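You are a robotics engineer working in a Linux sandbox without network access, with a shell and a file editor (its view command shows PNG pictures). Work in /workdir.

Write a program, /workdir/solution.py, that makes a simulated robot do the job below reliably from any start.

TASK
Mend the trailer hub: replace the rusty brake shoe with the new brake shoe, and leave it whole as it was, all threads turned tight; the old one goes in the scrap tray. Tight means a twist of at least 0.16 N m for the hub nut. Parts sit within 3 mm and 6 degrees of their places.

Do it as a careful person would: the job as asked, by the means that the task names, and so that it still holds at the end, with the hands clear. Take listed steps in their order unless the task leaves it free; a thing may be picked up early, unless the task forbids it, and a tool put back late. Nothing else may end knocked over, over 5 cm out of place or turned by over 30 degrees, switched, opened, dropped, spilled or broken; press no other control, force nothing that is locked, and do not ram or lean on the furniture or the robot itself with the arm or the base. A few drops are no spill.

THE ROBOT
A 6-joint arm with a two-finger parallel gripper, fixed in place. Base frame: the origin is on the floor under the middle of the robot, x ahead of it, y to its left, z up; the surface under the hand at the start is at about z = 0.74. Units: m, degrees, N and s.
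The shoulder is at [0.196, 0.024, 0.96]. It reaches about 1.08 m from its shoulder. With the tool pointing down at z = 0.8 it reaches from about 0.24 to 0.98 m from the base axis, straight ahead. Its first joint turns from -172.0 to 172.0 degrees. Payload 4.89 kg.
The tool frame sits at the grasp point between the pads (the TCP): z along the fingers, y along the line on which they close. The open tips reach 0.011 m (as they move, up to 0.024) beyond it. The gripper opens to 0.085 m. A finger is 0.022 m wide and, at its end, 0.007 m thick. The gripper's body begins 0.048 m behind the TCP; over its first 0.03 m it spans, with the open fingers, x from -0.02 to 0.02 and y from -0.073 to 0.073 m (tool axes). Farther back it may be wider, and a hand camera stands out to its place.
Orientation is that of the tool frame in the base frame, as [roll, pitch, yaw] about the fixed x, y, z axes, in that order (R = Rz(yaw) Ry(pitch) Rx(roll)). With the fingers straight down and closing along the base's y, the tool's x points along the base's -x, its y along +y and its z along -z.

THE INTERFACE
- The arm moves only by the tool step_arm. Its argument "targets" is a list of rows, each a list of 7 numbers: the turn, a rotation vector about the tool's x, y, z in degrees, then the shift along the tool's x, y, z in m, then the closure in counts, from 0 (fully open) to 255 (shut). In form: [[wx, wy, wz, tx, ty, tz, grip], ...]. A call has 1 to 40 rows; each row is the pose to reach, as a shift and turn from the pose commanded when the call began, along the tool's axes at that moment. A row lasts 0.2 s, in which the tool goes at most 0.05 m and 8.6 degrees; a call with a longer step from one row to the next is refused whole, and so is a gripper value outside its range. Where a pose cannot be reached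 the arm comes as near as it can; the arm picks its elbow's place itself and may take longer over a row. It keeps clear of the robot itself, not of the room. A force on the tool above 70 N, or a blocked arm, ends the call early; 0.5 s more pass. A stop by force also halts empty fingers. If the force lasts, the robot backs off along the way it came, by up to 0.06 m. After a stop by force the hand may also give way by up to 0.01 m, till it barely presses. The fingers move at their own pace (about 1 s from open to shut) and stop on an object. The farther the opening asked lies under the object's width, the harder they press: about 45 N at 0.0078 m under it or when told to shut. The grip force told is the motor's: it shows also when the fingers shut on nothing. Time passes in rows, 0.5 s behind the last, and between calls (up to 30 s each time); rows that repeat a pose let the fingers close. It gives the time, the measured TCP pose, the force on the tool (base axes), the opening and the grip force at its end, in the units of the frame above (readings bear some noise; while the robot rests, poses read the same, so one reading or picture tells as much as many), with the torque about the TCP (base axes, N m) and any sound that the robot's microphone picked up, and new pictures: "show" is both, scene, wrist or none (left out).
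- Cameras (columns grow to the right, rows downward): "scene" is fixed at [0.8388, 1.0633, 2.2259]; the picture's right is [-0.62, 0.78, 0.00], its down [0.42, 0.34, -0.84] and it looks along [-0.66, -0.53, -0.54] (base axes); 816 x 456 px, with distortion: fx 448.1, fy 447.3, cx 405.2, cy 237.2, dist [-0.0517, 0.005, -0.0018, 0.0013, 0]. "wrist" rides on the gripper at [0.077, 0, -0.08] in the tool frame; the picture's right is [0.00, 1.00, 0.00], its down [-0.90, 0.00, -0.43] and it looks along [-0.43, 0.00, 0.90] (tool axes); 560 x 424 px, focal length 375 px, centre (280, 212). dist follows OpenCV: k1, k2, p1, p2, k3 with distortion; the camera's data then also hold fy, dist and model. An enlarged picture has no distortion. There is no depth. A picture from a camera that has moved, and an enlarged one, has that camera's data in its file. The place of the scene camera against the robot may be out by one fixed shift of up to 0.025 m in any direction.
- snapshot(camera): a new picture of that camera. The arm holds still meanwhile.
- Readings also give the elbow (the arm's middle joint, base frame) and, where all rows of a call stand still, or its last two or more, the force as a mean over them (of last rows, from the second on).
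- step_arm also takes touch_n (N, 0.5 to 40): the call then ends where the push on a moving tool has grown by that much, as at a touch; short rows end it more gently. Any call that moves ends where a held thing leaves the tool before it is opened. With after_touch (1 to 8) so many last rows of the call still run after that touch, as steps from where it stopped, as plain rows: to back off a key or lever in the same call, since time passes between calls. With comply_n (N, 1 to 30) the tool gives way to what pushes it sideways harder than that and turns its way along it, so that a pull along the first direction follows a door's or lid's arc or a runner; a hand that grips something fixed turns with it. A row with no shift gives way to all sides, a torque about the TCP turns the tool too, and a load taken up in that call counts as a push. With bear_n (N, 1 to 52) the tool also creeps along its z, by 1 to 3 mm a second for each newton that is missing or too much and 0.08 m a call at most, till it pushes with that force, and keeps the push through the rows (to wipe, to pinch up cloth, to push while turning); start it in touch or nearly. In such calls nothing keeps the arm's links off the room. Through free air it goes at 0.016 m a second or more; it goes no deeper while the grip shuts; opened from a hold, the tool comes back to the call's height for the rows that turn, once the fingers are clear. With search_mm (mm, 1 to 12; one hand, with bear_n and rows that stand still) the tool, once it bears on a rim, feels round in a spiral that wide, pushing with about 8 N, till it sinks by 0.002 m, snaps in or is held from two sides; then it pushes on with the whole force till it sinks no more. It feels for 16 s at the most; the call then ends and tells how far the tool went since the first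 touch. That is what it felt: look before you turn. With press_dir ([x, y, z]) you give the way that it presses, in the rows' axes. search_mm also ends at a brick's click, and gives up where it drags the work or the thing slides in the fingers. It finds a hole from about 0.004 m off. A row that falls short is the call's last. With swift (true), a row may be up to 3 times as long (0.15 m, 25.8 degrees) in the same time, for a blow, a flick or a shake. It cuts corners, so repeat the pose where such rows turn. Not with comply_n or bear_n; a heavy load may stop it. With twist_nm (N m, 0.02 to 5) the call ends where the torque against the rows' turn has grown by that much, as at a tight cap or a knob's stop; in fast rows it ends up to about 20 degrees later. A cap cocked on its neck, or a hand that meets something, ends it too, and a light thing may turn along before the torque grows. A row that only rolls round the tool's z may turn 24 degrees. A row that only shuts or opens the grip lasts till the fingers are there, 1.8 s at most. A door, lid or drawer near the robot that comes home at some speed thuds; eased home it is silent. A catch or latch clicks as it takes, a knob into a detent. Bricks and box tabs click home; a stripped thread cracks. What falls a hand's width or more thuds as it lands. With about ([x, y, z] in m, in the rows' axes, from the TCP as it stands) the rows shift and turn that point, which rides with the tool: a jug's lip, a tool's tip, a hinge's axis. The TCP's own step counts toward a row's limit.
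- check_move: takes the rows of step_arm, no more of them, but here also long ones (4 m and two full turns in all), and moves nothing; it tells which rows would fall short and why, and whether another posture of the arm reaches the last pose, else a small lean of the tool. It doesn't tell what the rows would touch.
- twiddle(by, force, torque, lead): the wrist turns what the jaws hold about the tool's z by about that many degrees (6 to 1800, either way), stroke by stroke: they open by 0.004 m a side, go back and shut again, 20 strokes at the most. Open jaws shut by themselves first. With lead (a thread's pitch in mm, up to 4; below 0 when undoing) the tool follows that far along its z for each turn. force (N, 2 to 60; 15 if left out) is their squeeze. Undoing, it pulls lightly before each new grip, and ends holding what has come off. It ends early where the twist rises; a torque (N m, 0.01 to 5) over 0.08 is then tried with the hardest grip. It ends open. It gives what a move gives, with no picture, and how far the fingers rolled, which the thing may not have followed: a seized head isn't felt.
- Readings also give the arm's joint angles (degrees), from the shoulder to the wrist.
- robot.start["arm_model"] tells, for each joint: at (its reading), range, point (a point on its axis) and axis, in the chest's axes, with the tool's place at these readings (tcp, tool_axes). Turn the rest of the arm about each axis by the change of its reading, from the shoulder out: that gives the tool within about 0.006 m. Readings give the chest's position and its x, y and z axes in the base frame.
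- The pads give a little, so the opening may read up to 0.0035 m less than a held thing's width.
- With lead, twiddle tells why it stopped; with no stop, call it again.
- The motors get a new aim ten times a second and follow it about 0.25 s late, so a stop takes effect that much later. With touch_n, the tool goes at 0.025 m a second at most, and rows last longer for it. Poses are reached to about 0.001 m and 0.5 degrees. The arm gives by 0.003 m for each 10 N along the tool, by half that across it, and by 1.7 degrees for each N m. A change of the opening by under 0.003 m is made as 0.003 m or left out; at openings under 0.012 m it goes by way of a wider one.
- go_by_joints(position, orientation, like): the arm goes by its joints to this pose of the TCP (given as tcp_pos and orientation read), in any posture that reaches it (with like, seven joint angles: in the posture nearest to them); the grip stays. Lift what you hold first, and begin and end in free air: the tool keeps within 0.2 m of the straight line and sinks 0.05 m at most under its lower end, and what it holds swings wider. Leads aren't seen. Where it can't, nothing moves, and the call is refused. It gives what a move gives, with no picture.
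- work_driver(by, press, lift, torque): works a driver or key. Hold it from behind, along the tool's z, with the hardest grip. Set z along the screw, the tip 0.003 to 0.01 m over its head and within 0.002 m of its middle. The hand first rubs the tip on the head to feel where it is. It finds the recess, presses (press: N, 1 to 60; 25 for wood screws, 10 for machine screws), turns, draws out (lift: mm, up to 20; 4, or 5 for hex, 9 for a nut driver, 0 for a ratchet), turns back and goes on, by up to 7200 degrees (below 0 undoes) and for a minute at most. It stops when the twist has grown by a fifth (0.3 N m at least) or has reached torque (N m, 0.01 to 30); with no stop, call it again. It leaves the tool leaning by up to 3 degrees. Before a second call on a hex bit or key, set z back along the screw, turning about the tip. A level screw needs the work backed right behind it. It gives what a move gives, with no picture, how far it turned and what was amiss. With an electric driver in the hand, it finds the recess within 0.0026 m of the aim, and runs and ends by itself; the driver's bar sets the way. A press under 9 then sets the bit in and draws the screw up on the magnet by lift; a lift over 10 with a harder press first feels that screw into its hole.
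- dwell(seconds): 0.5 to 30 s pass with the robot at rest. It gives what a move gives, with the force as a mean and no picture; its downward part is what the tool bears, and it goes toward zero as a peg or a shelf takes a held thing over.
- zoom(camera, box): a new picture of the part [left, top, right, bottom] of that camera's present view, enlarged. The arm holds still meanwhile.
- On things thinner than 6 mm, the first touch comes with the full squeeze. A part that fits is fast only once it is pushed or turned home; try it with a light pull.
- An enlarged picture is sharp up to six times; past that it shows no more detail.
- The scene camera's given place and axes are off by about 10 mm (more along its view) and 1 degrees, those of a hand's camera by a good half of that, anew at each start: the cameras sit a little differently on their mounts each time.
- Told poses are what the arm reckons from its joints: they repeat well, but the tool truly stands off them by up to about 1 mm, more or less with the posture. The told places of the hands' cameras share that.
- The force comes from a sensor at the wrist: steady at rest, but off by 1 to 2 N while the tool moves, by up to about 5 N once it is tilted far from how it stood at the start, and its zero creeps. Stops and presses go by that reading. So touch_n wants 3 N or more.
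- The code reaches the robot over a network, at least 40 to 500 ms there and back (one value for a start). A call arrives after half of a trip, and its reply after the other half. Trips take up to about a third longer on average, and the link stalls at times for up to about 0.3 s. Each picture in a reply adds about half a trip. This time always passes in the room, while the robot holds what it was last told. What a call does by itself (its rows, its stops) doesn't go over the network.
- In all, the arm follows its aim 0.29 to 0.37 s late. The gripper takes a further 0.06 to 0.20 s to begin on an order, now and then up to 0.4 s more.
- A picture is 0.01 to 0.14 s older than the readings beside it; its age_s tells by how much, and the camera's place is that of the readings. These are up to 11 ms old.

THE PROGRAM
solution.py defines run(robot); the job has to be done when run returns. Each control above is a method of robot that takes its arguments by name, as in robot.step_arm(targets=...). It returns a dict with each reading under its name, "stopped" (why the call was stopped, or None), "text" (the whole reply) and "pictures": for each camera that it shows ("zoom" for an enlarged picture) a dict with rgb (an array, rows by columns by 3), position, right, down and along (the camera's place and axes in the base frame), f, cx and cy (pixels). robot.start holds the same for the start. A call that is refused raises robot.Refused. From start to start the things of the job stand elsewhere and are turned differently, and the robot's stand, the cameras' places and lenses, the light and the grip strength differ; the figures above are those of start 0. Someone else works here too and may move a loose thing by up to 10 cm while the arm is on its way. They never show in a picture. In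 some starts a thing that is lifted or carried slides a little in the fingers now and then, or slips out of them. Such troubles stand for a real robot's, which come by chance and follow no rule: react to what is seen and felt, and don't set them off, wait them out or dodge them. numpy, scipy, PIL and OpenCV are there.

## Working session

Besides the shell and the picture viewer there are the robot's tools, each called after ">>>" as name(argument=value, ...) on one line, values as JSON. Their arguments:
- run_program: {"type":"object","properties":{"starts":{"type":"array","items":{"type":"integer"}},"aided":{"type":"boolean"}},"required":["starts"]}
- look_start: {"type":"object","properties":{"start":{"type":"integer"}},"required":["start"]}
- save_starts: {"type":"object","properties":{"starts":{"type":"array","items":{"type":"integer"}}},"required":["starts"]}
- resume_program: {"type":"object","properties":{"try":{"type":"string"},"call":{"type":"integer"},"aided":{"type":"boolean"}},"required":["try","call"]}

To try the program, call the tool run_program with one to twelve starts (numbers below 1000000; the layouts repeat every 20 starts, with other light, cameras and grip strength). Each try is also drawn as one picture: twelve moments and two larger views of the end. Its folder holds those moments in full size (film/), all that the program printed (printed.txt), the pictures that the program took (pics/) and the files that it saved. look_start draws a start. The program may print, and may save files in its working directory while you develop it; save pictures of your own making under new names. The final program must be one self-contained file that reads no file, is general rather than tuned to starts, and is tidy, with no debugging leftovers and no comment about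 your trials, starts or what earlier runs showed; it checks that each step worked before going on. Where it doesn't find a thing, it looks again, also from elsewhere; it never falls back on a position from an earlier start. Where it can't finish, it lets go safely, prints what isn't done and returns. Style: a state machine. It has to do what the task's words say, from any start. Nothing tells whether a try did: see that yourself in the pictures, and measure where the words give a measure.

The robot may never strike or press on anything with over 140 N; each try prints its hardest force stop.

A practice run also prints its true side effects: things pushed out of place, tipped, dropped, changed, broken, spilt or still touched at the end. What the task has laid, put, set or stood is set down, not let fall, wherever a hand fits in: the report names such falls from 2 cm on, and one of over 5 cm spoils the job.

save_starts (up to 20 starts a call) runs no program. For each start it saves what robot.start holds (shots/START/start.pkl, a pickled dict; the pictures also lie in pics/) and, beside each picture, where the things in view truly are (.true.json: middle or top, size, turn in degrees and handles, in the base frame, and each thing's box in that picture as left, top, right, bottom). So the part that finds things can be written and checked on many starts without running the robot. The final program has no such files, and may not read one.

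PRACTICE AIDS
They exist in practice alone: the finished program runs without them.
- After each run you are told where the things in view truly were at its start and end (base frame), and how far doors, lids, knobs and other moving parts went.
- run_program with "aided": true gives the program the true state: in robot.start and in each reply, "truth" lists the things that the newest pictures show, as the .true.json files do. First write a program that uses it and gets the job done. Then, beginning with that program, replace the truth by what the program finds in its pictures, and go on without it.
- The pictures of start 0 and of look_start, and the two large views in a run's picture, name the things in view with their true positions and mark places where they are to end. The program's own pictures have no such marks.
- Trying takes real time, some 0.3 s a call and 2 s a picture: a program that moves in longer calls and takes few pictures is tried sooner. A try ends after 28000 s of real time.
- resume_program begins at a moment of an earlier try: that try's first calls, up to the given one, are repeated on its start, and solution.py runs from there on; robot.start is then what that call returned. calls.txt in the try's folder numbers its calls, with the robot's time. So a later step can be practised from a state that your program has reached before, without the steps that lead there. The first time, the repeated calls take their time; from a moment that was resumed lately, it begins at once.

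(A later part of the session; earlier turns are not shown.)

```bash
cd /workdir && wc -l src/*.py dev.py mk.sh && cat mk.sh && cat src/a_base.py src/b_vision.py
```

```text
  105 src/a_base.py
  224 src/b_vision.py
  345 src/c_parts.py
  185 src/d_arm.py
  183 src/e_bench.py
  539 src/f_job.py
   81 dev.py
    4 mk.sh
 1666 total
#!/bin/bash
cat src/*.py > full.py
if [ "$1" = final ]; then cp full.py solution.py; else cat full.py dev.py $@ > solution.py; fi
python -c "import solution"
"""Replaces the rusty brake shoe of a trailer hub and puts the hub together again.

The wrist camera finds every part by fitting its outline to the pictures. A state
machine takes the parts in turn, and looks at each again after it has moved it.
"""
from dataclasses import dataclass
from enum import Enum, auto
from itertools import chain, islice, product

import cv2
import numpy as np
from scipy.optimize import least_squares
from scipy.spatial.transform import Rotation

UP = np.array([0.0, 0.0, 1.0])
LEVEL = np.eye(3)


class Trouble(Exception):
    """A step did not work; the part has to be looked at again."""


class GiveUp(Exception):
    """The job cannot be finished."""


# ---------------------------------------------------------------- geometry

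def wrap(angle, period=360.0):
    return (angle + period / 2) % period - period / 2


def polar(radius, angle, z=0.0):
    return np.array([radius * np.cos(np.radians(angle)), radius * np.sin(np.radians(angle)), z])


def heading(vector):
    return float(np.degrees(np.arctan2(vector[1], vector[0])))


def span(a, b):
    """Level distance between points."""
    return np.linalg.norm((np.asarray(a) - b)[..., :2], axis=-1)


def at_height(point, z):
    return np.array([point[0], point[1], z])


def turn(axis, angle):
    return Rotation.from_euler(axis, angle, degrees=True).as_matrix()


def down(yaw, lean=0.0, roll=0.0):
    """Fingers down, the camera on the side of yaw; lean swings the fingertips to that side, roll across it."""
    return turn("z", yaw) @ turn("x", 180 + roll) @ turn("y", lean)


def astride(line):
    """Fingers that close along a line, as nearly down as that allows."""
    fingers = line * line[2] - UP
    fingers /= np.linalg.norm(fingers)
    return np.column_stack([np.cross(line, fingers), line, fingers])


def yaw_of(axes):
    """The side on which the camera stands, for these tool axes."""
    return heading(axes[:, 1]) + 90


@dataclass
class Pose:
    """Where a thing is; match is the share of its outline that the pictures bear out."""
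    centre: np.ndarray
    axes: np.ndarray
    match: float = 0.0
    score: float = 0.0

    @property
    def yaw(self):
        return heading(self.axes[:, 0])

    @property
    def tilt(self):
        return float(np.degrees(np.arccos(np.clip(self.axes[2, 2], -1, 1))))

    def point(self, local):
        return self.centre + np.asarray(local) @ self.axes.T

    def local(self, point):
        return (point - self.centre) @ self.axes

    def carry(self, local):
        return Pose(self.point(local.centre), self.axes @ local.axes)

    def relate(self, pose):
        return Pose(self.local(pose.centre), self.axes.T @ pose.axes)

    def shifted(self, shift):
        return Pose(self.centre + shift, self.axes)


def upright(centre, yaw=0.0):
    return Pose(np.array(centre, float), turn("z", yaw))


# ---------------------------------------------------------------- pictures

HUES = {"red": (0, 16), "rust": (15, 10), "warm": (30, 36), "gold": (47, 18), "green": (131, 35), "blue": (219, 25)}


class View:
    """A picture and its camera; mount corrects the camera's told place and axes."""

    def __init__(self, picture, mount=np.zeros(6)):
        self.picture = picture
        self.focal = np.array([picture["f"], picture.get("fy", picture["f"])])
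        self.middle = np.array([picture["cx"], picture["cy"]]) - 0.5
        self.maps = {}
        self.remount(mount)

    def remount(self, mount):
        told = np.array([self.picture[name] for name in ("right", "down", "along")]).T
        self.position = self.picture["position"] + told @ mount[:3]
        self.axes = told @ Rotation.from_rotvec(mount[3:]).as_matrix()

    def project(self, points):
        seen = (points - self.position.astype(points.dtype)) @ self.axes.astype(points.dtype)
        return seen[..., :2] / np.maximum(seen[..., 2:], 0.01) * self.focal.astype("f4") + self.middle.astype("f4")

    def rays(self, pixels):
        """The lines of sight through pixels, scaled to a fall of one metre."""
        rays = np.c_[(pixels - self.middle) / self.focal, np.ones(len(pixels))] @ self.axes.T
        return rays / np.maximum(-rays[:, 2:], 1e-3)

    def map(self, colour):
        """How much of a colour each pixel has; "light" is plain brightness."""
        if not self.maps:
            rgb = cv2.GaussianBlur(self.picture["rgb"].astype("f4") / 255, (0, 0), 0.6)
            most, least = rgb.max(2), rgb.min(2)
            greys = rgb[(most - least < 0.3 * most) & (most > 0.15) & (most < 0.9)]
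            if len(greys) > 1000:
                rgb /= np.median(greys / greys.mean(1, keepdims=True), axis=0)
            self.maps = {"light": rgb.mean(2), "chroma": rgb.max(2) - rgb.min(2),
                         "hue": cv2.cvtColor(rgb, cv2.COLOR_RGB2HSV)[..., 0]}
        if colour == "brass":
            return self.map("gold") + self.map("light")
        if colour == "copper":
            return np.clip(10 * self.map("warm") - 0.5, 0, 1) * self.map("light")
        if colour not in self.maps:
            hue, width = HUES[colour]
            self.maps[colour] = self.maps["chroma"] * np.clip(1.5 - 1.5 * abs(wrap(self.maps["hue"] - hue)) / width, 0, 1)
        return self.maps[colour]

    def sample(self, colour, points):
        """The colour's amount at a table of points; NaN outside the picture."""
        pixels = np.ascontiguousarray(self.project(points), "f4")
        return cv2.remap(self.map(colour), pixels, None, cv2.INTER_LINEAR, borderValue=np.nan)


# An outline is a table of edge samples: the point, the way in which the colour
# falls off, the normals of the two faces that meet there, and whether it shows
# only as a silhouette.

def edges(points, outward, face, other=None, silhouette=False):
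    columns = np.broadcast_arrays(points, outward, face, face if other is None else other)
    return np.c_[np.hstack(columns), np.full(len(points), silhouette)].astype("f4")


def spokes(count, first=0.0, last=360.0):
    return np.array([polar(1, first + (last - first) * (k + 0.5) / count) for k in range(count)])


def ring(radius, z, count, arc=(0, 360), hole=False, centre=0):
    """A circle on a face that looks up."""
    way = spokes(count, *arc)
    return edges(way * radius + z * UP + centre, -way if hole else way, UP)


def polygon(sides, across, z, count):
    """A regular polygon on a face that looks up, with a flat towards x."""
    half = across / 2 * np.tan(np.pi / sides)
    side = edges(np.array([[across / 2, y, z] for y in np.linspace(-0.85, 0.85, count) * half]), [1, 0, 0], UP)
    return np.vstack([moved(side, turn("z", 360 * k / sides)) for k in range(sides)])


def cylinder(radius, length, count, levels, ends=True):
    """The silhouette of a cylinder about z."""
    way = spokes(count)
    before, after = way @ turn("z", 180 / count), way @ turn("z", -180 / count)
    parts = [edges(way * radius + z * UP, way, before, after, True)
             for z in (np.arange(levels) + 0.5) / levels * length - length / 2]
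    for end in (UP, -UP) if ends else ():
        parts.append(edges(way * radius + end * length / 2, (way + end) / np.sqrt(2), end, way, True))
    return np.vstack(parts)


def moved(outline, axes, shift=0):
    result = outline.copy()
    result[:, :12] = (outline[:, :12].reshape(-1, 3) @ axes.T).reshape(-1, 12)
    result[:, :3] += shift
    return result


def both_faces(*outlines):
    top = np.vstack(outlines)
    return np.vstack([top, moved(top, turn("x", 180))])


def rate(view, colour, outline, centres, axes, probe):
    """Score and match of an outline at many poses, by the fall of colour across its edges."""
    axes = np.asarray(axes, "f4")
    centres = np.asarray(centres, "f4")
    rays = np.einsum("...j,...jk->...k", view.position.astype("f4") - centres, axes)
    first, second = (rays @ outline[:, k:k + 3].T > (outline[:, :3] * outline[:, k:k + 3]).sum(1) for k in (6, 9))
    live = np.where(outline[:, 12] > 0, first ^ second, first & second)
    used = live.any(0)
    if not used.any():
        return np.zeros(len(centres)), np.zeros(len(centres))
    live, outline = live[:, used], outline[used]
    inner, outer = (view.sample(colour, centres[:, None] + (outline[:, :3] + side * outline[:, 3:6]) @ axes.swapaxes(-1, -2))
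                    for side in (-probe, probe))
    fall = np.nan_to_num(inner - outer) * live
    count = np.maximum(live.sum(1), 1)
    return (fall / np.sqrt(abs(fall) + 0.03)).sum(1) / count, (fall > 0.035).sum(1) / count


def fit(views, colour, outline, pose, shift=0.002, rise=0.0, spin=0.0, tilt=0.0, rounds=16):
    """Refines a pose by the cross-entropy method; the spreads say what may change."""
    random = np.random.default_rng(1)
    ray = views[-1].position - pose.centre
    ways = np.array([[1, 0, 0], [0, 1, 0], ray / ray[2]])
    spread = np.r_[shift, shift, rise, np.radians([tilt, tilt, spin])]
    fine = 1.1 * np.linalg.norm(ray) / views[-1].focal[0]

    def judge(steps, probe):
        steps = steps * spread
        centres = pose.centre + steps[:, :3] @ ways
        axes = Rotation.from_rotvec(steps[:, 3:]).as_matrix() @ pose.axes
        score, match = np.mean([rate(view, colour, outline, centres, axes, probe) for view in views], axis=0)
        return centres, axes, match, score

    mean, cover = np.zeros(6), np.eye(6)
    for probe in np.geomspace(max(fine, min(shift, 0.0015)), fine, rounds):
        steps = mean + random.standard_normal((160, 6)) @ np.linalg.cholesky(cover).T
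        steps[0] = mean
        best = steps[np.argsort(0.002 * (steps ** 2).sum(1) - judge(steps, float(probe))[3])[:20]]
        cover = 0.3 * cover + 0.7 * (best - mean).T @ (best - mean) / len(best) + 1e-6 * np.eye(6)
        mean = best.mean(0)
    return Pose(*(value[0] for value in judge(mean[None], float(fine))))


def triangulate(views, part, pose, source):
    """Slides a pose along its line of sight in the source view, to where all the views bear it out best."""
    ray = source.position - pose.centre
    centres = pose.centre + np.outer(np.linspace(-0.04, 0.04, 41), ray / ray[2])
    scores = sum(rate(view, part.colour, part.outline_at(pose.axes), centres, pose.axes, part.grain)[0] for view in views)
    return Pose(centres[scores.argmax()], pose.axes)


def bright_rays(view, part, level):
    """Lines of sight to the spots that stand out in a part's colour, the strongest first."""
    scale = view.focal[0] * -view.axes[2, 2] / (view.position[2] - level)
    amount, stride = view.map(part.colour), max(1, round(part.grain * scale))
    blobs = np.subtract(*(cv2.GaussianBlur(amount, (0, 0), k * part.blob * scale) for k in (1, 2.5)))[::stride, ::stride]
    order = np.argsort(-blobs, axis=None)[:20000]
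    order = order[blobs.flat[order] > 0.003]
    return view.rays(np.column_stack(np.unravel_index(order, blobs.shape)[::-1]) * stride)


def search(view, part, levels, possible):
    """The likeliest poses of a part in a picture, lying or leaning on one of the levels.

    Many poses are drawn at random; the best of each neighbourhood are bred for some rounds.
    """
    random = np.random.default_rng(2)
    rays, poses = bright_rays(view, part, levels[0]), []

    def turned(axes, spread):
        return Rotation.from_rotvec(random.standard_normal((len(axes), 3)) * spread, degrees=True).as_matrix() @ axes

    for rank, (rest, height) in enumerate(part.rests):
        def judge(anchors, axes, outline=part.outline_at(rest)):
            return np.concatenate([rate(view, part.colour, outline, anchors[k:k + 4000] - axes[k:k + 4000] @ part.anchor,
                                        axes[k:k + 4000], 0.7 * part.grain)[0] for k in range(0, len(axes), 4000)])

        drawn = []
        for level in levels:
            fall = view.position[2] - level - height
            usable = rays[possible(view.position + rays * (fall - rest[2] @ part.anchor), level)][:2000]
            count = part.draws * len(usable) // (3 if rank else 1)
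            if count:
                axes = Rotation.from_rotvec(np.outer(random.uniform(0, 2 * np.pi, count), UP)).as_matrix() @ rest
                axes = turned(axes, np.outer(random.choice([0, 1, 1], count), [part.leaning, part.leaning, 0]))
                falls = fall + part.depth(rest) - part.depth(axes) - axes[:, 2] @ part.anchor
                anchors = view.position + usable[(random.random(count) ** 2 * len(usable)).astype(int)] * falls[:, None]
                drawn.append((anchors, axes, judge(anchors, axes)))
        if not drawn:
            continue
        anchors, axes, scores = map(np.concatenate, zip(*drawn))
        step = min(np.degrees(part.grain / part.radius), 8)
        for size, families in zip(np.linspace(1.5, 0.5, 9), (120, 120, 90, 60, 45, 30, 20, 15, 10)):
            order = np.argsort(-scores)[:3000]
            order = order[np.sort(np.unique(np.round(anchors[order] / (3 * part.grain)), axis=0, return_index=True)[1])]
            anchors, axes = (np.repeat(values[order[:families]], 40, axis=0) for values in (anchors, axes))
            sizes = np.where(np.arange(len(axes)) % 40, size, 0)[:, None]
            steps, sight = random.standard_normal(anchors.shape) * sizes, view.position - anchors
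            anchors += steps * [0.5, 0.5, 0] * part.grain + steps[:, 2:] * sight / sight[:, 2:] * 0.03 * part.radius
            axes = turned(axes, sizes * step)
            scores = judge(anchors, axes)
            best = scores.reshape(-1, 40).argmax(1) + np.arange(0, len(axes), 40)
            anchors, axes, scores = anchors[best], axes[best], scores[best]
        poses += [part.fit([view], Pose(anchors[k] - axes[k] @ part.anchor, axes[k]), 0.5 * part.grain, 0.03 * part.radius, 2, 2)
                  for k in np.argsort(-scores)[:3]]
    return sorted(poses, key=lambda pose: -pose.score)


def calibrate(sightings, guess):
    """The camera's mount and a fixed thing's pose, from (view, point on the thing, pixel)."""
    def misses(values):
        pose = upright([*values[6:8], guess.centre[2]], values[8])
        for view in {view for view, _, _ in sightings}:
            view.remount(values[:6])
        return np.r_[np.ravel([view.project(pose.point(point)) - pixel for view, point, pixel in sightings]),
                     values[:3] / 0.05, values[3:6] / 0.05]

    found = least_squares(misses, np.r_[np.zeros(6), guess.centre[:2], guess.yaw], loss="soft_l1", f_scale=0.3,
                          x_scale=[0.001] * 3 + [0.005] * 3 + [0.001, 0.001, 1]).x
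    return found[:6], upright([*found[6:8], guess.centre[2]], found[8]), float(np.sqrt(np.mean(misses(found) ** 2)))
```

```bash
cd /workdir && cat src/c_parts.py
```

```text
# ---------------------------------------------------------------- parts

FULL_OPENING = 0.0853
BOLT_HOLES = spokes(4) * 0.05
ON_SIDE = turn("y", 90)
TILTS = [(lean, 0) for lean in (0, *range(-22, -5, 4), *range(6, 61, 6))]   # lean and roll of the hand


def circles(*rings, arc=(0, 360)):
    """Points on circles about z, each given by its radius and height."""
    return np.array([polar(radius, angle, z) for radius, z in rings for angle in np.linspace(*arc, 25)])


def tip_reach(opening):
    """How far the fingertips stand beyond the TCP at this opening."""
    return 0.024 - 0.935 * (0.05715 - np.sqrt(0.05715 ** 2 - (opening / 2 - 0.005) ** 2))


@dataclass
class Grasp:
    tool: Pose
    width: float
    opening: float
    cost: float = 0.0
    fits: bool = True       # the part can be put on its seat from this grasp

    def leaned(self, lean):
        """The same grasp with the hand swung about the fingertips."""
        tips = self.tool.point(tip_reach(self.width) * UP) + 0.011 * abs(np.sin(np.radians(lean))) * UP
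        return pinch(tips, self.tool.axes @ turn("y", lean), self.width, self.opening, self.cost + abs(lean) / 10, False)


def pinch(point, axes, width, opening, cost=0.0, fits=True):
    """The grasp whose fingertips close on a point."""
    return Grasp(Pose(point - axes[:, 2] * tip_reach(width), axes), width, opening, cost, fits)


class Part:
    """A round part, with z along its axis. Subclasses hold the measures of each kind."""
    name = colour = outline = side_outline = None
    kin = None              # parts of one kin can be mistaken for each other
    home = (0, 0, 0)        # its seat, in the brake's frame
    spot = (0, 0)           # where it waits on the pan, in the hub's frame
    radius = foot = top = 0.0
    hull = None             # points that span it
    width = opening = 0.0   # of the jaws, holding it and on their way in
    squeeze = FULL_OPENING  # how far under its width the jaws are sent
    tip = 0.0               # height of the fingertips over its centre
    waist = 0.0             # where along its axis it is held when it lies on its side
    ahead = 0.0             # how far it sits in front of the TCP
    entry = 0.0             # height over its seat at which it meets its pin
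    proud = 0.003           # height over its seat at which it may be let go
    play = 0.002            # how far off its seat it may seem in a picture
    press = 0.0             # opening of the fingertips that press it home
    clicks = False          # it is heard to go home
    sways = False           # it may hang askew in the jaws
    sided = False           # it matters which face is up
    spin = 0.0              # how far it may seem turned on its seat
    period = 0              # the turn after which it looks the same; 0 if round
    lies = [LEVEL]          # the ways in which it can lie
    tilts = TILTS           # those of the hand that may right it
    grain, blob = 0.002, 0.012      # sizes of its least feature, and of the spot that gives it away
    draws, leaning = 12, 15         # poses to try at each spot, and the spread of their tilt
    middle = anchor = nose = np.zeros(3)    # its middle, the point to look for, and the one to aim with

    def __init__(self):
        self.pose = self.seat = None
        self.hand = self.gaze = self.side = None    # the hand's yaw: at the seat, to look at the seat, where it is now
        self.seated = self.fast = False

    def mount(self, frame, facing, gaze):
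        """Puts it on its seat in this frame."""
        self.pose = self.seat = upright(frame.point(self.home), frame.yaw)
        self.hand, self.gaze, self.side = gaze if self.ahead else facing, gaze, gaze
        self.seated = self.fast = True
        return self

    def off_seat(self, pose):
        return span(pose.point(self.nose), self.seat.point(self.nose))

    def sits(self, pose):
        """Whether a pose lies over its seat."""
        return self.off_seat(pose) < self.play and (self.period < 180 or abs(wrap(pose.yaw - self.seat.yaw, self.period)) < 4)

    def slant(self, axes):
        """By how many degrees it is off upright."""
        return np.degrees(np.arccos(np.clip(axes[2, 2] if self.sided else abs(axes[2, 2]), -1, 1)))

    def face_up(self, pose):
        """The same pose with z upward, if the two faces are alike."""
        return pose if self.sided or pose.axes[2, 2] >= 0 else Pose(pose.centre, pose.axes @ turn("x", 180), pose.match, pose.score)

    def depth(self, axes):
        """How far it reaches below its centre."""
        return -(axes[..., 2, :] @ self.hull.T).min(-1)

    def righting(self, hold):
        """The tilts of the hand with the slant that each leaves it at, the best first."""
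        slants = [(tilt, self.slant(down(0, *tilt) @ hold.axes)) for tilt in self.tilts]
        return sorted(slants, key=lambda pair: pair[1] + 0.1 * np.hypot(*pair[0]))

    @property
    def rests(self):
        """Axes and height of the ways in which it can lie."""
        return [(axes, self.depth(axes)) for axes in self.lies]

    def posts_at(self, pose):
        """Its body as discs: x, y, z of the top, and radius."""
        hull = pose.point(self.hull)
        return np.array([[*pose.centre[:2], hull[:, 2].max(), span(hull, pose.centre).max()]])

    def outline_at(self, axes):
        return self.outline if self.side_outline is None or abs(axes[2, 2]) > 0.6 else self.side_outline

    def outline_held(self, hold):
        return self.outline

    def fit(self, views, pose, *spreads, **options):
        return fit(views, self.colour, self.outline_at(pose.axes), pose, *spreads, **options)

    def grasps(self, pose):
        axis = pose.axes[:, 2]
        if abs(axis[2]) < 0.7:
            return [pinch(pose.point(self.waist * UP) - 0.004 * UP, down(heading(axis) + half), self.width,
                          2 * self.radius + 0.014, fits=False) for half in (0, 180)]
        first = pose.yaw + 90 if self.period else self.hand
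        return [pinch(pose.centre + self.tip * UP - polar(self.ahead, yaw), down(yaw), self.width, self.opening,
                      8 * abs(polar(1, yaw + 90) @ axis), self.slant(pose.axes) < 5)
                for yaw in first + np.arange(0, 360, self.period or 15)]


class Shaped(Part):
    """A part that takes more than one disc to describe."""
    posts = None

    def posts_at(self, pose):
        radii = self.posts[:, 3]
        return np.c_[pose.point(self.posts[:, :3]) + np.outer(radii * np.sin(np.radians(pose.tilt)), UP), radii]


class DustCap(Part):
    name, colour = "dust cap", "light"
    home, spot = (0, 0, 0.1245), (-0.245, 0.115)
    radius, foot, top = 0.032, 0.0235, 0.0235
    width, opening, tip, waist = 0.05, 0.07, 0.005, 0.012
    entry, proud, press, clicks, sided = 0.042, 0.004, 0.02, True, True
    hull = circles((0.025, 0.0235), (0.032, -0.0025), (0.0245, -0.0235))
    grain, blob, anchor = 0.003, 0.02, 0.023 * UP
    outline = np.vstack([ring(0.0237, 0.023, 40),
                         edges(spokes(24) * 0.0311 - 0.0015 * UP, spokes(24), UP, spokes(24)),
                         edges(spokes(24) * 0.0246 - 0.0015 * UP, -spokes(24), UP, spokes(24))])


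class Nut(Part):
    name, colour, kin = "hub nut", "brass", "brass"
    home, spot = (0, 0, 0.132), (-0.033, 0.142)
    radius, foot, top, period = 0.0175, 0.008, 0.008, 60
    width, opening, tip = 0.03, 0.046, -0.005
    entry, proud, spin = 0.019, 0.009, 20
    pitch, torque = 0.0015, 0.35
    hull, lies = circles((0.0173, 0.008), (0.0173, -0.008), arc=(30, 390))[np.arange(50) % 25 % 4 == 0], [LEVEL, ON_SIDE]
    draws, anchor = 30, 0.008 * UP
    outline = both_faces(polygon(6, 0.03, 0.008, 6), ring(0.0104, 0.008, 24, hole=True))


class Washer(Part):
    name, colour = "thrust washer", "copper"
    home, spot = (0, 0, 0.121), (0.033, 0.142)
    radius, foot, top = 0.019, 0.003, 0.003
    width, opening, tip = 0.038, 0.052, -0.002
    entry, hull = 0.025, circles((0.019, 0.003), (0.019, -0.003))
    outline = both_faces(ring(0.0185, 0.003, 32), ring(0.0106, 0.003, 24, hole=True))


class Bearing(Part):
    name, colour = "small bearing", "blue"
    home, spot = (0, 0, 0.1105), (-0.16, 0.138)
    radius, foot, top = 0.0235, 0.0075, 0.0075
    width, opening, tip = 0.047, 0.06, -0.0005
    entry, proud, press = 0.04, 0.005, 0.029
    hull, lies = circles((0.0235, 0.0075), (0.0235, -0.0075)), [LEVEL, ON_SIDE]
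    grain, draws, anchor = 0.0015, 30, 0.0065 * UP
    outline = both_faces(ring(0.0198, 0.0065, 32), ring(0.0169, 0.0065, 32, hole=True))


class Drum(Shaped):
    """Its centre lies in the face that has the bolt holes."""
    name, colour = "brake drum", "light"
    home, spot = (0, 0, 0.0825), (-0.26, -0.045)
    radius, foot, top, period = 0.086, 0.0505, 0.0265, 90
    width, opening, tip = 0.066, FULL_OPENING, 0.0005
    entry, proud, play, spin, sided = 0.115, 0.004, 0.0025, 2, True
    grain, blob, draws, anchor = 0.004, 0.015, 60, np.array([0.05, 0, 0])
    hull = circles((0.086, 0), (0.086, -0.0505))
    posts = np.array([[0, 0, 0, 0.086], [0, 0, 0.0265, 0.034]])
    outline = np.vstack([ring(0.0639, 0, 48)] + [ring(0.0056, 0, 8, hole=True, centre=hole) for hole in BOLT_HOLES])

    def grasps(self, pose):
        return [pinch(pose.point(self.tip * UP), pose.axes @ down(yaw), self.width, self.opening)
                for yaw in range(0, 360, 90)]


class Hub(Part):
    """The hub as a whole: the drum's bright face with the dust cap over it."""
    colour = "light"
    radius, hull = Drum.radius, circles((Drum.radius, -Drum.home[2]))
    grain, blob, leaning, anchor = 0.004, 0.015, 0, 0.065 * UP
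    outline = np.vstack([ring(0.0639, 0, 48), ring(0.0237, 0.065, 24)])


class SteadyCap(Part):
    name, colour, kin = "steady cap", "green", "cap"
    home, spot = (0.06, 0, 0.067), (-0.147, 0.06)
    radius, foot, top = 0.008, 0.005, 0.005
    width, opening, tip, ahead = 0.016, 0.03, -0.0035, 0.003
    entry, proud, press, clicks = 0.01, 0.008, 0.008, True
    hull, lies = circles((0.008, 0.005), (0.008, -0.005)), [LEVEL, ON_SIDE]
    blob = 0.005
    outline = np.vstack([cylinder(0.0079, 0.0098, 24, 2), both_faces(ring(0.0027, 0.005, 6, hole=True))])


class SteadySpring(Part):
    name, colour, kin = "steady spring", "gold", "brass"
    home, spot = (0.06, 0, 0.0545), (-0.133, 0.015)
    radius, foot, top = 0.0063, 0.0065, 0.0065
    width, opening, tip, ahead = 0.0125, 0.021, -0.0035, 0.003
    entry, play, squeeze = 0.024, 0.003, 0.0045
    hull, lies = circles((0.0063, 0.0065), (0.0063, -0.0065)), [LEVEL, ON_SIDE]
    grain, blob = 0.0015, 0.005
    outline = cylinder(0.0053, 0.0119, 24, 3)


class ReturnSpring(Shaped):
    """A coil along x, with a wire at each end that hooks down into a shoe."""
    name, colour, kin = "return spring", "red", "spring"
    radius, foot, top, girth, period = 0.045, 0.0165, 0.0055, 0.0055, 180
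    width, opening, tip, squeeze = 0.046, 0.056, -0.002, 0.008
    entry, proud, play, spin, sways, sided = 0.011, 0.004, 0.004, 1.5, True, True
    blob, draws, nose = 0.006, 60, -0.015 * UP
    hull = np.vstack([circles((girth, 0.023), (girth, -0.023)) @ ON_SIDE.T, [[x, 0, -foot] for x in (-0.044, 0.044)]])
    rests = [(turn("x", roll), height) for roll, height in ((0, girth), (30, 0.012), (68, girth), (112, girth))]
    posts = np.array([[x, 0, 0.0055, 0.006] for x in np.linspace(-0.018, 0.018, 5)]
                     + [[side * x, 0, -0.0035, 0.003] for side in (-1, 1) for x in (0.028, 0.035, 0.042)])
    outline = np.vstack([moved(cylinder(0.0049, 0.043, 12, 8), ON_SIDE)] + [piece for side in (-1, 1) for piece in (
        moved(cylinder(0.001, 0.018, 8, 4, ends=False), ON_SIDE, [side * 0.0325, 0, -0.0045]),
        moved(cylinder(0.001, 0.012, 8, 4, ends=False), LEVEL, [side * 0.0433, 0, -0.0105]),
        edges(np.array([[side * 0.0433, 0, -0.0165]] * 2), -UP, [0, 1, 0], [0, -1, 0], True))])

    def __init__(self, side):
        super().__init__()
        self.home, self.spot = (0, side * 0.0413, 0.0535), (-side * 0.077, 0.077)

    def outline_held(self, hold):
        """The hooks, which stand out beside the fingers."""
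        return self.outline[abs(self.outline[:, 0]) > 0.033]

    def grasps(self, pose):
        """By the ends of the coil, above the wires; else across the coil, to get it out into the open."""
        tip = max(self.tip, -0.0045 * pose.axes[2, 2] + 0.0022)
        slope = abs(pose.axes[2, 0])
        by_ends = [pinch(pose.centre + tip * UP, down(pose.yaw + side), self.width, self.opening,
                         10 * slope, pose.tilt < 8) for side in (90, -90)]
        across = [pinch(pose.centre - 0.003 * UP, down(pose.yaw + side), 2 * self.girth, 0.024, 2.0, False)
                  for side in (0, 180)]
        return by_ends + across


def shoe_ends(radii, angle, z):
    return np.vstack([edges(np.array([polar(radius, side * angle, z) for radius in radii]),
                            polar(1, side * (angle + 90)), UP) for side in (-1, 1)])


class Shoe(Shaped):
    """Its centre is that of its arc, and x points to the hole for the steady pin."""
    name, colour, kin = "new brake shoe", "light", "shoe"
    home, spot = (0, 0, 0.0465), (0.23, 0.04)
    radius, foot, top, period = 0.078, 0.0165, 0.0165, 360
    width, opening, tip = 0.0067, 0.018, 0.004
    entry, proud, play, spin, sways = 0.033, 0.005, 0.004, 1, True
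    hull = circles((0.078, 0.0165), (0.078, -0.0165), (0.05, 0), arc=(-69, 69))
    lies, tilts = [LEVEL, ON_SIDE, ON_SIDE.T], TILTS + [(0, -44), (0, 44)]
    blob, draws = 0.002, 150
    middle, anchor, nose = np.array([[0.0485, 0, 0], [0.076, 0, 0.0165], [0.06, 0, 0]])
    sides = (20, 32, 13, -20, 56, -56)  # where along the rim to hold it, the best first
    posts = np.array([[*polar(0.0745, angle, z), 0.005] for angle in range(-66, 67, 6) for z in (-foot, top)]
                     + [[*polar(0.061, angle, 0.0015), 0.011] for angle in range(-60, 61, 12)])
    outline = both_faces(ring(0.0737, 0.0165, 40, (-67, 67), hole=True),
                         shoe_ends(np.linspace(0.0745, 0.0772, 4), 67.5, 0.0165),
                         edges(spokes(30, -67, 67) * 0.078 + 0.0165 * UP, spokes(30, -67, 67), UP, -spokes(30, -67, 67)))

    def outline_held(self, hold):
        """The lining and the holes in front of the fingers; the backing plate shines through the holes."""
        way = spokes(12)
        holes = [edges(polar(0.06, angle) + 0.0032 * way + 0.0015 * face, way, face, -way, True)
                 for angle in (-43.5, 0, 43.5) for face in (UP, -UP)]
        outline = np.vstack([ring(0.0737, 0.0165, 40, (-50, 50), hole=True), *holes])
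        return outline[hold.point(outline[:, :3])[:, 0] > 0.015]

    def grasps(self, pose):
        """Through the rim; where it stands on edge, across the rim's width, at a place that is off the ground."""
        if abs(pose.axes[2, 2]) < 0.7:
            ground = pose.centre[2] - self.depth(pose.axes)
            places = [(angle, pose.point(polar(0.0745, angle)) - 0.007 * UP) for angle in range(-54, 55, 9)]
            return [pinch(place, astride(way * pose.axes[:, 2]), 2 * self.foot, 0.047, abs(angle) / 30, False)
                    for (angle, place), way in product(places, (-1, 1)) if place[2] > ground + 0.013]
        grasps = []
        for (rank, side), way in product(enumerate(self.sides), (-1, 1)):
            yaw = way * (side - 90)
            usual = abs(wrap(self.seat.yaw + yaw - self.hand)) < 90
            grasps.append(pinch(pose.point(polar(0.0742, way * side, self.tip)), pose.axes @ down(yaw), self.width,
                                self.opening, 0.4 * rank + 2 * (not usual), usual and 0 < side < 40))
        return grasps


class RustyShoe(Shoe):
    name, colour = "rusty brake shoe", "rust"
    grain, blob, anchor = 0.003, 0.01, np.array([0.061, 0, 0.0015])
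    sides = (-20, -32, 20, -56, 56)
    outline = both_faces(ring(0.0737, 0.0165, 30, (-70, 70)), ring(0.05, 0.0015, 24, (-70, 70), hole=True),
                         shoe_ends(np.linspace(0.052, 0.068, 5), 70, 0.0015))


def box_outline(half, count):
    """The silhouette of a box's upper and lower edges."""
    return both_faces(*(edges(way * half @ way * way + np.outer(np.linspace(-0.8, 0.8, count), np.cross(UP, way) * half)
                              + half[2] * UP, way, UP, way, True) for way in spokes(4, -45, 315)))


class Tray(Shaped):
    name, colour = "scrap tray", "red"
    half = np.array([0.065, 0.095, 0.015])
    radius, foot, top, period = 0.115, 0.015, 0.015, 180
    grain, blob, leaning, hull = 0.005, 0.04, 0, half * [[1, 1, -1]]
    spot, floor = (0.3, 0.1), 0.004
    outline = box_outline(half, 12)
    posts = np.array([[x, y, 0.015, 0.004] if abs(x) > 0.06 or abs(y) > 0.09 else [x, y, -0.011, 0.008]
                      for x in np.linspace(-0.063, 0.063, 11) for y in np.linspace(-0.093, 0.093, 15)])


class Block(Shaped):
    """The adjuster or the expander, between the ends of the shoes."""
    kin, home = "brass", (0, 0.061, 0.063)
    posts = np.array([[x, 0, 0, 0.009] for x in (-0.007, 0.007)])
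```

```bash
cd /workdir && cat src/d_arm.py src/e_bench.py
```

```text
# ---------------------------------------------------------------- the arm

GIVE = 0.0003   # metres by which the arm yields along the tool, for each newton


class Arm:
    """Moves the tool in the base frame. aim is the pose last commanded, which rows are counted from."""

    def __init__(self, robot):
        self.robot = robot
        self.now = robot.start
        self.aim = self.pose
        self.gap = FULL_OPENING
        self.least_width = None
        self.sounds = ""
        model = robot.start["arm_model"]
        self.base = np.array(model["point"][0]) + robot.start["chest position"]
        self.side_step = abs((np.array(model["tcp"]) - model["point"][0]) @ model["axis"][1])
        self.roll_limit = model["range"][6][1] - 2

    @property
    def pose(self):
        return Pose(np.array(self.now["tcp_pos"], float),
                    Rotation.from_euler("xyz", self.now["orientation"], degrees=True).as_matrix())

    @property
    def force(self):
        return np.array(self.now["force"], float)

    @property
    def opening(self):
        return self.now["grip_width"]

    @property
    def roll(self):
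        return self.now["joint angles"][6]

    @property
    def holding(self):
        return self.least_width is not None

    def posture(self, tool):
        """The angles of the first and the last joint, with the fingers down."""
        swing = heading(tool.centre - self.base) - np.degrees(np.arcsin(min(1, self.side_step / span(tool.centre, self.base))))
        return swing, wrap(swing + 180 - yaw_of(tool.axes))

    def can_roll(self, tool):
        return abs(self.posture(tool)[1]) < self.roll_limit

    def path(self, places, axes, pace):
        """Poses along a polyline. The tool turns on the level stretches, the way that the wrist's range allows."""
        line = np.vstack([self.aim.centre, *places])
        swing, roll = self.posture(Pose(line[-1], axes))
        rough = wrap(swing - self.now["joint angles"][0]) - (roll - self.roll)
        spin = rough + wrap(yaw_of(axes) - yaw_of(self.aim.axes) - rough)
        rest = Rotation.from_matrix(self.aim.axes.T @ turn("z", -spin) @ axes).as_rotvec()
        angle = abs(spin) + np.degrees(np.linalg.norm(rest))
        weights = span(line[1:], line[:-1]) + 1e-9
        weights[1:-1] += 1e-3
        shares = np.r_[0, np.cumsum(weights)] / weights.sum()
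        poses = []
        for start, end, before, after in zip(line, line[1:], shares, shares[1:]):
            count = int(np.ceil(max(np.linalg.norm(end - start) / pace, angle * (after - before) / 8, 1e-6)))
            for step in np.arange(1, count + 1) / count:
                share = before + (after - before) * step
                poses.append(Pose(start + (end - start) * step,
                                  turn("z", spin * share) @ self.aim.axes @ Rotation.from_rotvec(rest * share).as_matrix()))
        return poses

    def row(self, pose, gap):
        local = self.aim.relate(pose)
        closure = int(np.clip(round(255 * (1 - gap / FULL_OPENING)), 0, 255))
        return [*map(float, Rotation.from_matrix(local.axes).as_rotvec(degrees=True)), *map(float, local.centre), closure]

    def take(self, reply):
        self.now = reply
        self.sounds += "".join(line for line in reply["text"].split("\n") if line.startswith("heard"))

    def check_hold(self):
        if self.holding and self.opening < self.least_width:
            self.least_width = None
            raise Trouble("it has left the fingers")

    def send(self, steps, **options):
        """Runs steps of (pose, opening); tells whether a touch ended them."""
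        resumed = 0
        while steps:
            batch, start = steps[:40], self.aim
            self.take(self.robot.step_arm(targets=[self.row(*step) for step in batch], **options))
            stopped = self.now["stopped"] or ("out of reach" if "out of reach" in self.now["text"] else "")
            self.aim, self.gap = batch[-1]
            if not stopped:
                self.follow_reading()
                self.check_hold()
                steps = steps[40:]
                continue
            if "as much as was asked" in stopped:
                way = batch[-1][0].centre - batch[0][0].centre
                self.aim = self.aim.shifted((self.pose.centre - self.aim.centre) @ way / (way @ way) * way)
                self.check_hold()
                return True
            self.aim = self.pose
            self.check_hold()
            resumed += 1
            if "left the tool" not in stopped or resumed > 3:
                raise Trouble(f"the arm was stopped: {stopped}")
            lengths = [np.linalg.norm(np.divide(self.row(*step)[:6], [8] * 3 + [0.03] * 3)) for step in batch]
            steps = steps[int(np.argmin(lengths)):]
        return False

    def follow_reading(self):
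        """Keeps the aim from drifting away from the readings, while nothing bears on the tool."""
        if np.linalg.norm(self.force) < 3:
            miss = self.aim.relate(self.pose)
            twist = np.clip(Rotation.from_matrix(miss.axes).as_rotvec(), -0.01, 0.01)
            shift = miss.centre - 0.85 * np.clip(miss.centre, -0.0012, 0.0012)
            self.aim = self.aim.carry(Pose(shift, Rotation.from_rotvec(0.15 * twist).as_matrix()))

    def go(self, places, axes=None, pace=0.03, gap=None):
        """Goes through free air. A new opening is taken at the first place, or before setting out to a single one."""
        gap = self.gap if gap is None else gap
        poses = self.path(places, self.aim.axes if axes is None else axes, pace)
        if len(places) > 1:
            first = int(np.argmin([np.linalg.norm(pose.centre - places[0]) for pose in poses]))
        else:
            first, poses = 0, [self.aim] * (gap != self.gap) + poses
        self.send([(pose, self.gap if k < first else gap) for k, pose in enumerate(poses)])

    def rise(self, height, pace=0.02):
        self.go([self.aim.centre + height * UP], pace=pace)

    def feel(self, place, force=4.0, way=UP):
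        """Lines up over place by the reading and goes down to it, against way; tells whether it met something."""
        miss = place - self.pose.centre
        depth = max(-miss @ way, 0.001)
        start = self.aim.shifted(miss - miss @ way * way)
        count = int(np.clip(np.ceil(depth / 0.004), 2, 39))
        return self.send([(start.shifted(-depth * k / count * way), self.gap) for k in range(count + 1)], touch_n=force)

    def push(self, depth):
        """Aims this much lower, slowly, and stays there."""
        poses = self.path([self.aim.centre - depth * UP], self.aim.axes, 0.0025)
        self.send([(pose, self.gap) for pose in poses + poses[-1:]])

    def close(self, width, squeeze):
        """Closes on a thing of this width, and from then on watches that it stays."""
        gap = max(0.0, width - squeeze)
        self.send([(self.aim, gap)])
        if abs(self.opening - width) > 0.003:
            raise Trouble("the fingers have not closed on it")
        self.least_width = max(0.8 * width, gap + 0.0015)

    def release(self, gap, back):
        """Opens, and draws back along the fingers."""
        self.least_width = None
        self.send([(pose, gap) for pose in [self.aim] + self.path([self.aim.point(-back * UP)], self.aim.axes, 0.02)])

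    def spin(self, angle, lift=0.0, gap=None):
        """Sets the opening and rolls the tool, anticlockwise from above."""
        count = max(1, int(np.ceil(abs(angle) / 20)))
        self.send([(Pose(self.aim.centre + lift * UP * k / count, self.aim.axes @ turn("z", -angle * k / count)),
                    self.gap if gap is None else gap) for k in range(count + 1)])

    def screw(self, pitch, torque):
        """Runs a right-hand thread down and ends open; tells whether the twist rose to the torque."""
        self.least_width = None
        for _ in range(4):
            self.take(self.robot.twiddle(by=1800, force=20, lead=1000 * pitch, torque=torque))
            self.aim, self.gap = self.pose, self.opening
            if self.now["stopped"]:
                return "rose to the torque" in self.now["stopped"]
        return False

    def reaches(self, tool):
        return self.can_roll(tool) and self.can_go([tool.centre + 0.06 * UP, tool.centre], tool.axes)

    def can_go(self, places, axes):
        poses = self.path(places, axes, 0.05)
        rows = [self.row(pose, self.gap) for pose in poses[::-int(np.ceil(len(poses) / 40))][::-1]]
        for before, row in zip(rows, rows[1:]):
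            if np.linalg.norm(np.subtract(row[:3], before[:3])) > 180:      # the turn has passed half a circle
                row[:3] = map(float, np.multiply(row[:3], 1 - 360 / np.linalg.norm(row[:3])))
        return "every row is in reach" in self.robot.check_move(targets=rows)["text"]


# ---------------------------------------------------------------- the bench

# Whatever stands in the way is a set of posts: x, y, z of the top, and radius.

PLATE, BACKING, WEB = 0.012, 0.03, 0.048    # levels over the pan
STAND = np.array([[0, 0, 0.143, 0.0125], [0, 0, 0.103, 0.0165], [0, 0, 0.053, 0.026], [0, 0, BACKING, 0.09],
                  [0.06, 0, 0.072, 0.002], [-0.06, 0, 0.072, 0.002]]
                 + [[x, y, PLATE, 0.018] for x, y in product(np.linspace(-0.078, 0.078, 7), repeat=2)]
                 + [[x, y, top, 0.03] for x in np.arange(-0.3, 0.31, 0.04) for y, top in ((-0.225, 0.12), (-0.27, 0.26))])
PAN_MIDDLE, PAN_HALF = np.array([0, 0.02]), np.array([0.42, 0.17])
MARGIN = 0.018


def hand_slabs(opening):
    """Fingertips, knuckles, body, camera and wrist, as the ranges of x and y at some z of the tool."""
    half = opening / 2
    return [((-0.011, 0.011), (side * half, side * (half + reach)), z) for side in (-1, 1)
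            for reach, z in ((0.007, tip_reach(opening)), (0.014, -0.012), (0.03, -0.03))] + [
        ((-0.02, 0.02), (-0.073, 0.073), -0.048), ((0.05, 0.1), (-0.035, 0.035), -0.06),
        ((-0.04, 0.04), (-0.04, 0.04), -0.08), ((-0.05, 0.05), (-0.05, 0.05), -0.14),
        ((-0.06, 0.06), (-0.06, 0.06), -0.2), ((-0.06, 0.06), (-0.06, 0.06), -0.3)]


def hand_room(tool, opening, posts):
    """The least distance between the hand and the posts."""
    points = tool.point([[x, y, z] for xs, ys, z in hand_slabs(opening)
                         for x in np.linspace(*xs, 5) for y in np.linspace(*ys, 2 + int(abs(ys[1] - ys[0]) / 0.012))])
    return np.maximum(span(points[:, None], posts[:, :3]) - posts[:, 3], points[:, 2:] - posts[:, 2]).min()


def floor_room(posts, others):
    """The least level distance between two sets of posts."""
    return (span(posts[:, None], others) - posts[:, 3:] - others[:, 3]).min(initial=np.inf)


def arch(points):
    """The corners of the upper hull of points in a row."""
    excess = points[:, 2] - np.linspace(points[0, 2], points[-1, 2], len(points))
    peak = excess.argmax()
    return [points[0], points[-1]] if excess[peak] < 0.002 else arch(points[:peak + 1])[:-1] + arch(points[peak:])


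class Bench:
    """What stands where. The hub's frame lies on the pan, with y towards the robot."""

    def __init__(self, hub, things, drum):
        self.hub, self.things, self.drum = hub, things, drum
        self.level = hub.centre[2]
        self.stand = np.c_[hub.point(STAND[:, :3]), STAND[:, 3]]

    def others(self, part):
        return [thing for thing in self.things if thing is not part and thing.pose is not None]

    def posts(self, without=None):
        return np.vstack([self.stand] + [thing.posts_at(thing.pose) for thing in self.others(without)])

    def route(self, start, end, opening, part=None, hold=None):
        """Places between two tool poses, that take the hand and its load over everything however it turns."""
        discs = [(np.hypot(max(map(abs, xs)), max(map(abs, ys))), z) for xs, ys, z in hand_slabs(opening)]
        lowest = 0.09
        if hold is not None:
            depth = hold.centre[2] + part.depth(down(0) @ hold.axes) + 0.004
            discs.append((span(hold.point(part.hull), np.zeros(3)).max(), depth))
            lowest = 0.04 + depth
        lowest += 0.15 * max(np.hypot(*pose.axes[:2, 2]) for pose in (start, end))
        radii, depths = np.transpose(discs)
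        posts = self.posts(part if hold is not None else None)
        line = np.linspace(start.centre, end.centre, 2 + int(span(start.centre, end.centre) / 0.01))
        near = (span(line[:, None], posts[:, :3]) - posts[:, 3])[..., None] < radii + MARGIN
        needed = np.where(near, posts[:, 2:3] + depths + MARGIN, self.level + lowest).max((1, 2))
        line[:, 2] = np.maximum(line[:, 2], np.maximum(needed, self.level + lowest))
        return arch(line) + [end.centre]

    def round_hub(self, start, end):
        """Places in front of the brake, on the way from one side of it to the other."""
        first, last = (wrap(heading(self.hub.local(place)) - 90) for place in (start, end))
        bearings = [bearing for bearing in (-30, 30) if min(first, last) < bearing < max(first, last)]
        return [self.hub.point(polar(0.18, 90 + bearing, 0.12)) for bearing in sorted(bearings, reverse=first > last)]

    def over(self, tool):
        """The same pose, raised till the open hand is clear."""
        posts = self.posts()
        while hand_room(tool, FULL_OPENING, posts) < 0.01:
            tool = tool.shifted(0.005 * UP)
        return tool

    def ledges(self, part):
        """The levels on which a part may lie, each with a test for the points that belong to it."""
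        def within(centre, radius):
            return lambda points: span(points, centre) < radius

        def off_hub(points):
            return abs(self.hub.local(points)[..., :2]).max(-1)

        hub, drum = self.hub.centre, self.drum
        ledges = {self.level: lambda points: off_hub(points) > 0.095}
        if part.seat is not None:
            ledges[self.level + PLATE] = lambda points: off_hub(points) < 0.1
            if part is drum or not drum.seated:
                ledges.update({self.level + BACKING: within(hub, 0.095), self.level + WEB: within(hub, 0.08)})
            if part is not drum:
                ledges[drum.pose.centre[2]] = within(drum.pose.centre, drum.radius)
        return ledges

    def search(self, view, part, mirages):
        """Poses of a part in a picture, leaving out its kin and the places where it proved not to be."""
        ledges = self.ledges(part)
        for share in (0.2, 0.6, 1.0) if part.seat is not None else ():     # caught on its pin
            ledges[part.seat.centre[2] - part.foot + share * part.entry] = lambda points: span(points, part.seat.point(part.anchor)) < 0.015
        decoys = np.vstack([np.zeros((0, 4)), *mirages] + [thing.posts_at(thing.pose) for thing in self.others(part)
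                                                           if part.kin and thing.kin == part.kin])

        def possible(points, level):
            u, v, _ = self.hub.local(points).T
            free = ledges[level](points) & (abs(u) < 0.55) & (v > -0.18) & (v < 0.35)
            rays = (points - view.position) / (view.position[2] - points[:, 2:])
            for decoy in decoys:
                free &= span(view.position + rays * (view.position[2] - decoy[2]), decoy[:3]) > decoy[3] + 0.004
            return free

        return search(view, part, list(ledges), possible)

    def rest_near(self, part, pose):
        """The way of lying flat on a ledge that comes nearest to a pose."""
        pose = part.face_up(pose)
        axes, height = max(part.rests, key=lambda rest: rest[0][2] @ pose.axes[2])
        levels = [level for level, holds in self.ledges(part).items() if holds(pose.point(part.anchor))]
        level = min(levels or [self.level], key=lambda level: abs(level + height - pose.centre[2]))
        change = pose.axes @ axes.T
        yaw = heading([change[0, 0] + change[1, 1], change[1, 0] - change[0, 1]])
        return Pose(at_height(pose.centre, level + height), turn("z", yaw) @ axes)

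    def kept_free(self, part):
        """The places on the pan that big parts will need."""
        return np.array([[*self.hub.point([*thing.spot, 0]), thing.radius] for thing in self.others(part)
                         if thing.seated and isinstance(thing, (Drum, ReturnSpring))]).reshape(-1, 4)

    def is_aside(self, part):
        """Whether a part lies low, off the brake and in nothing's way."""
        posts = part.posts_at(part.pose)
        taken = np.vstack([[*self.hub.centre, 0.096], self.kept_free(part)]
                          + [thing.posts_at(thing.pose) for thing in self.others(part)])
        low = part.pose.centre[2] < self.level + PLATE + part.depth(part.pose.axes) + 0.003
        return low and floor_room(posts, taken) > 0.002

    def berths(self, part, hold, opening):
        """Tool poses that set the held part down as upright as can be, the best first."""
        posts, spot = self.posts(part), self.hub.point([*part.spot, 0])
        taken = np.vstack([posts, self.kept_free(part)])
        tilts = part.righting(hold)

        def lowered(place, yaw, tilt, depth=None):
            axes = down(yaw, *tilt)
            pose = Pose(np.zeros(3), axes).carry(hold)
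            shift = place - at_height(pose.point(part.middle), pose.centre[2])
            return Pose(shift + (depth or part.depth(pose.axes)) * UP, axes)

        if isinstance(part, ReturnSpring):      # across a corner of the plate, where its hooks hang free
            twist = Pose(np.zeros(3), down(0)).carry(hold).yaw
            corners = sorted((self.hub.point(polar(0.109, angle, PLATE)) for angle in range(45, 360, 90)),
                             key=lambda corner: span(corner, spot))
            loose = np.vstack([thing.posts_at(thing.pose) for thing in self.others(part)])
            for (tilt, slant), corner, askew, half in product(tilts, corners, (0, 14, -14), (0, 180)):
                outward = heading(corner - self.hub.centre)
                tool = lowered(corner, outward + wrap(90 - twist, 180) + half + askew, tilt, part.girth)
                if (slant < 40 and floor_room(part.posts_at(tool.carry(hold)), loose) > 0.006
                        and hand_room(tool.shifted(0.008 * UP), opening, posts) > 0.004):
                    yield tool
        grid = self.hub.point([[u, v, 0] for u in np.arange(-0.38, 0.39, 0.02) for v in np.arange(-0.12, 0.17, 0.02)])
        places = sorted((place for place in [spot, *grid] if floor_room(np.r_[place, 0][None], taken) > 0.018),
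                        key=lambda place: span(place, spot))
        for tilt in dict.fromkeys((tilts[0][0], (0, 0))):
            yaws = [part.hand + k for k in (0, 30, -30, 60, -60, 90, -90, 180)]
            if np.hypot(*tilt) > 25:        # the arm then slants along the pan or towards the robot
                yaws = [self.hub.yaw + k + 90 * (tilt[1] != 0) for k in (0, 180)]
            for place, yaw in product(places, yaws):
                tool = lowered(place, yaw, tilt)
                footprint = part.posts_at(tool.carry(hold))
                inside = (abs(self.hub.local(footprint[:, :3])[:, :2] - PAN_MIDDLE) + footprint[:, 3:] < PAN_HALF - 0.015).all()
                if inside and floor_room(footprint, taken) > 0.015 and hand_room(tool, opening, posts) > 0.008:
                    yield tool
```

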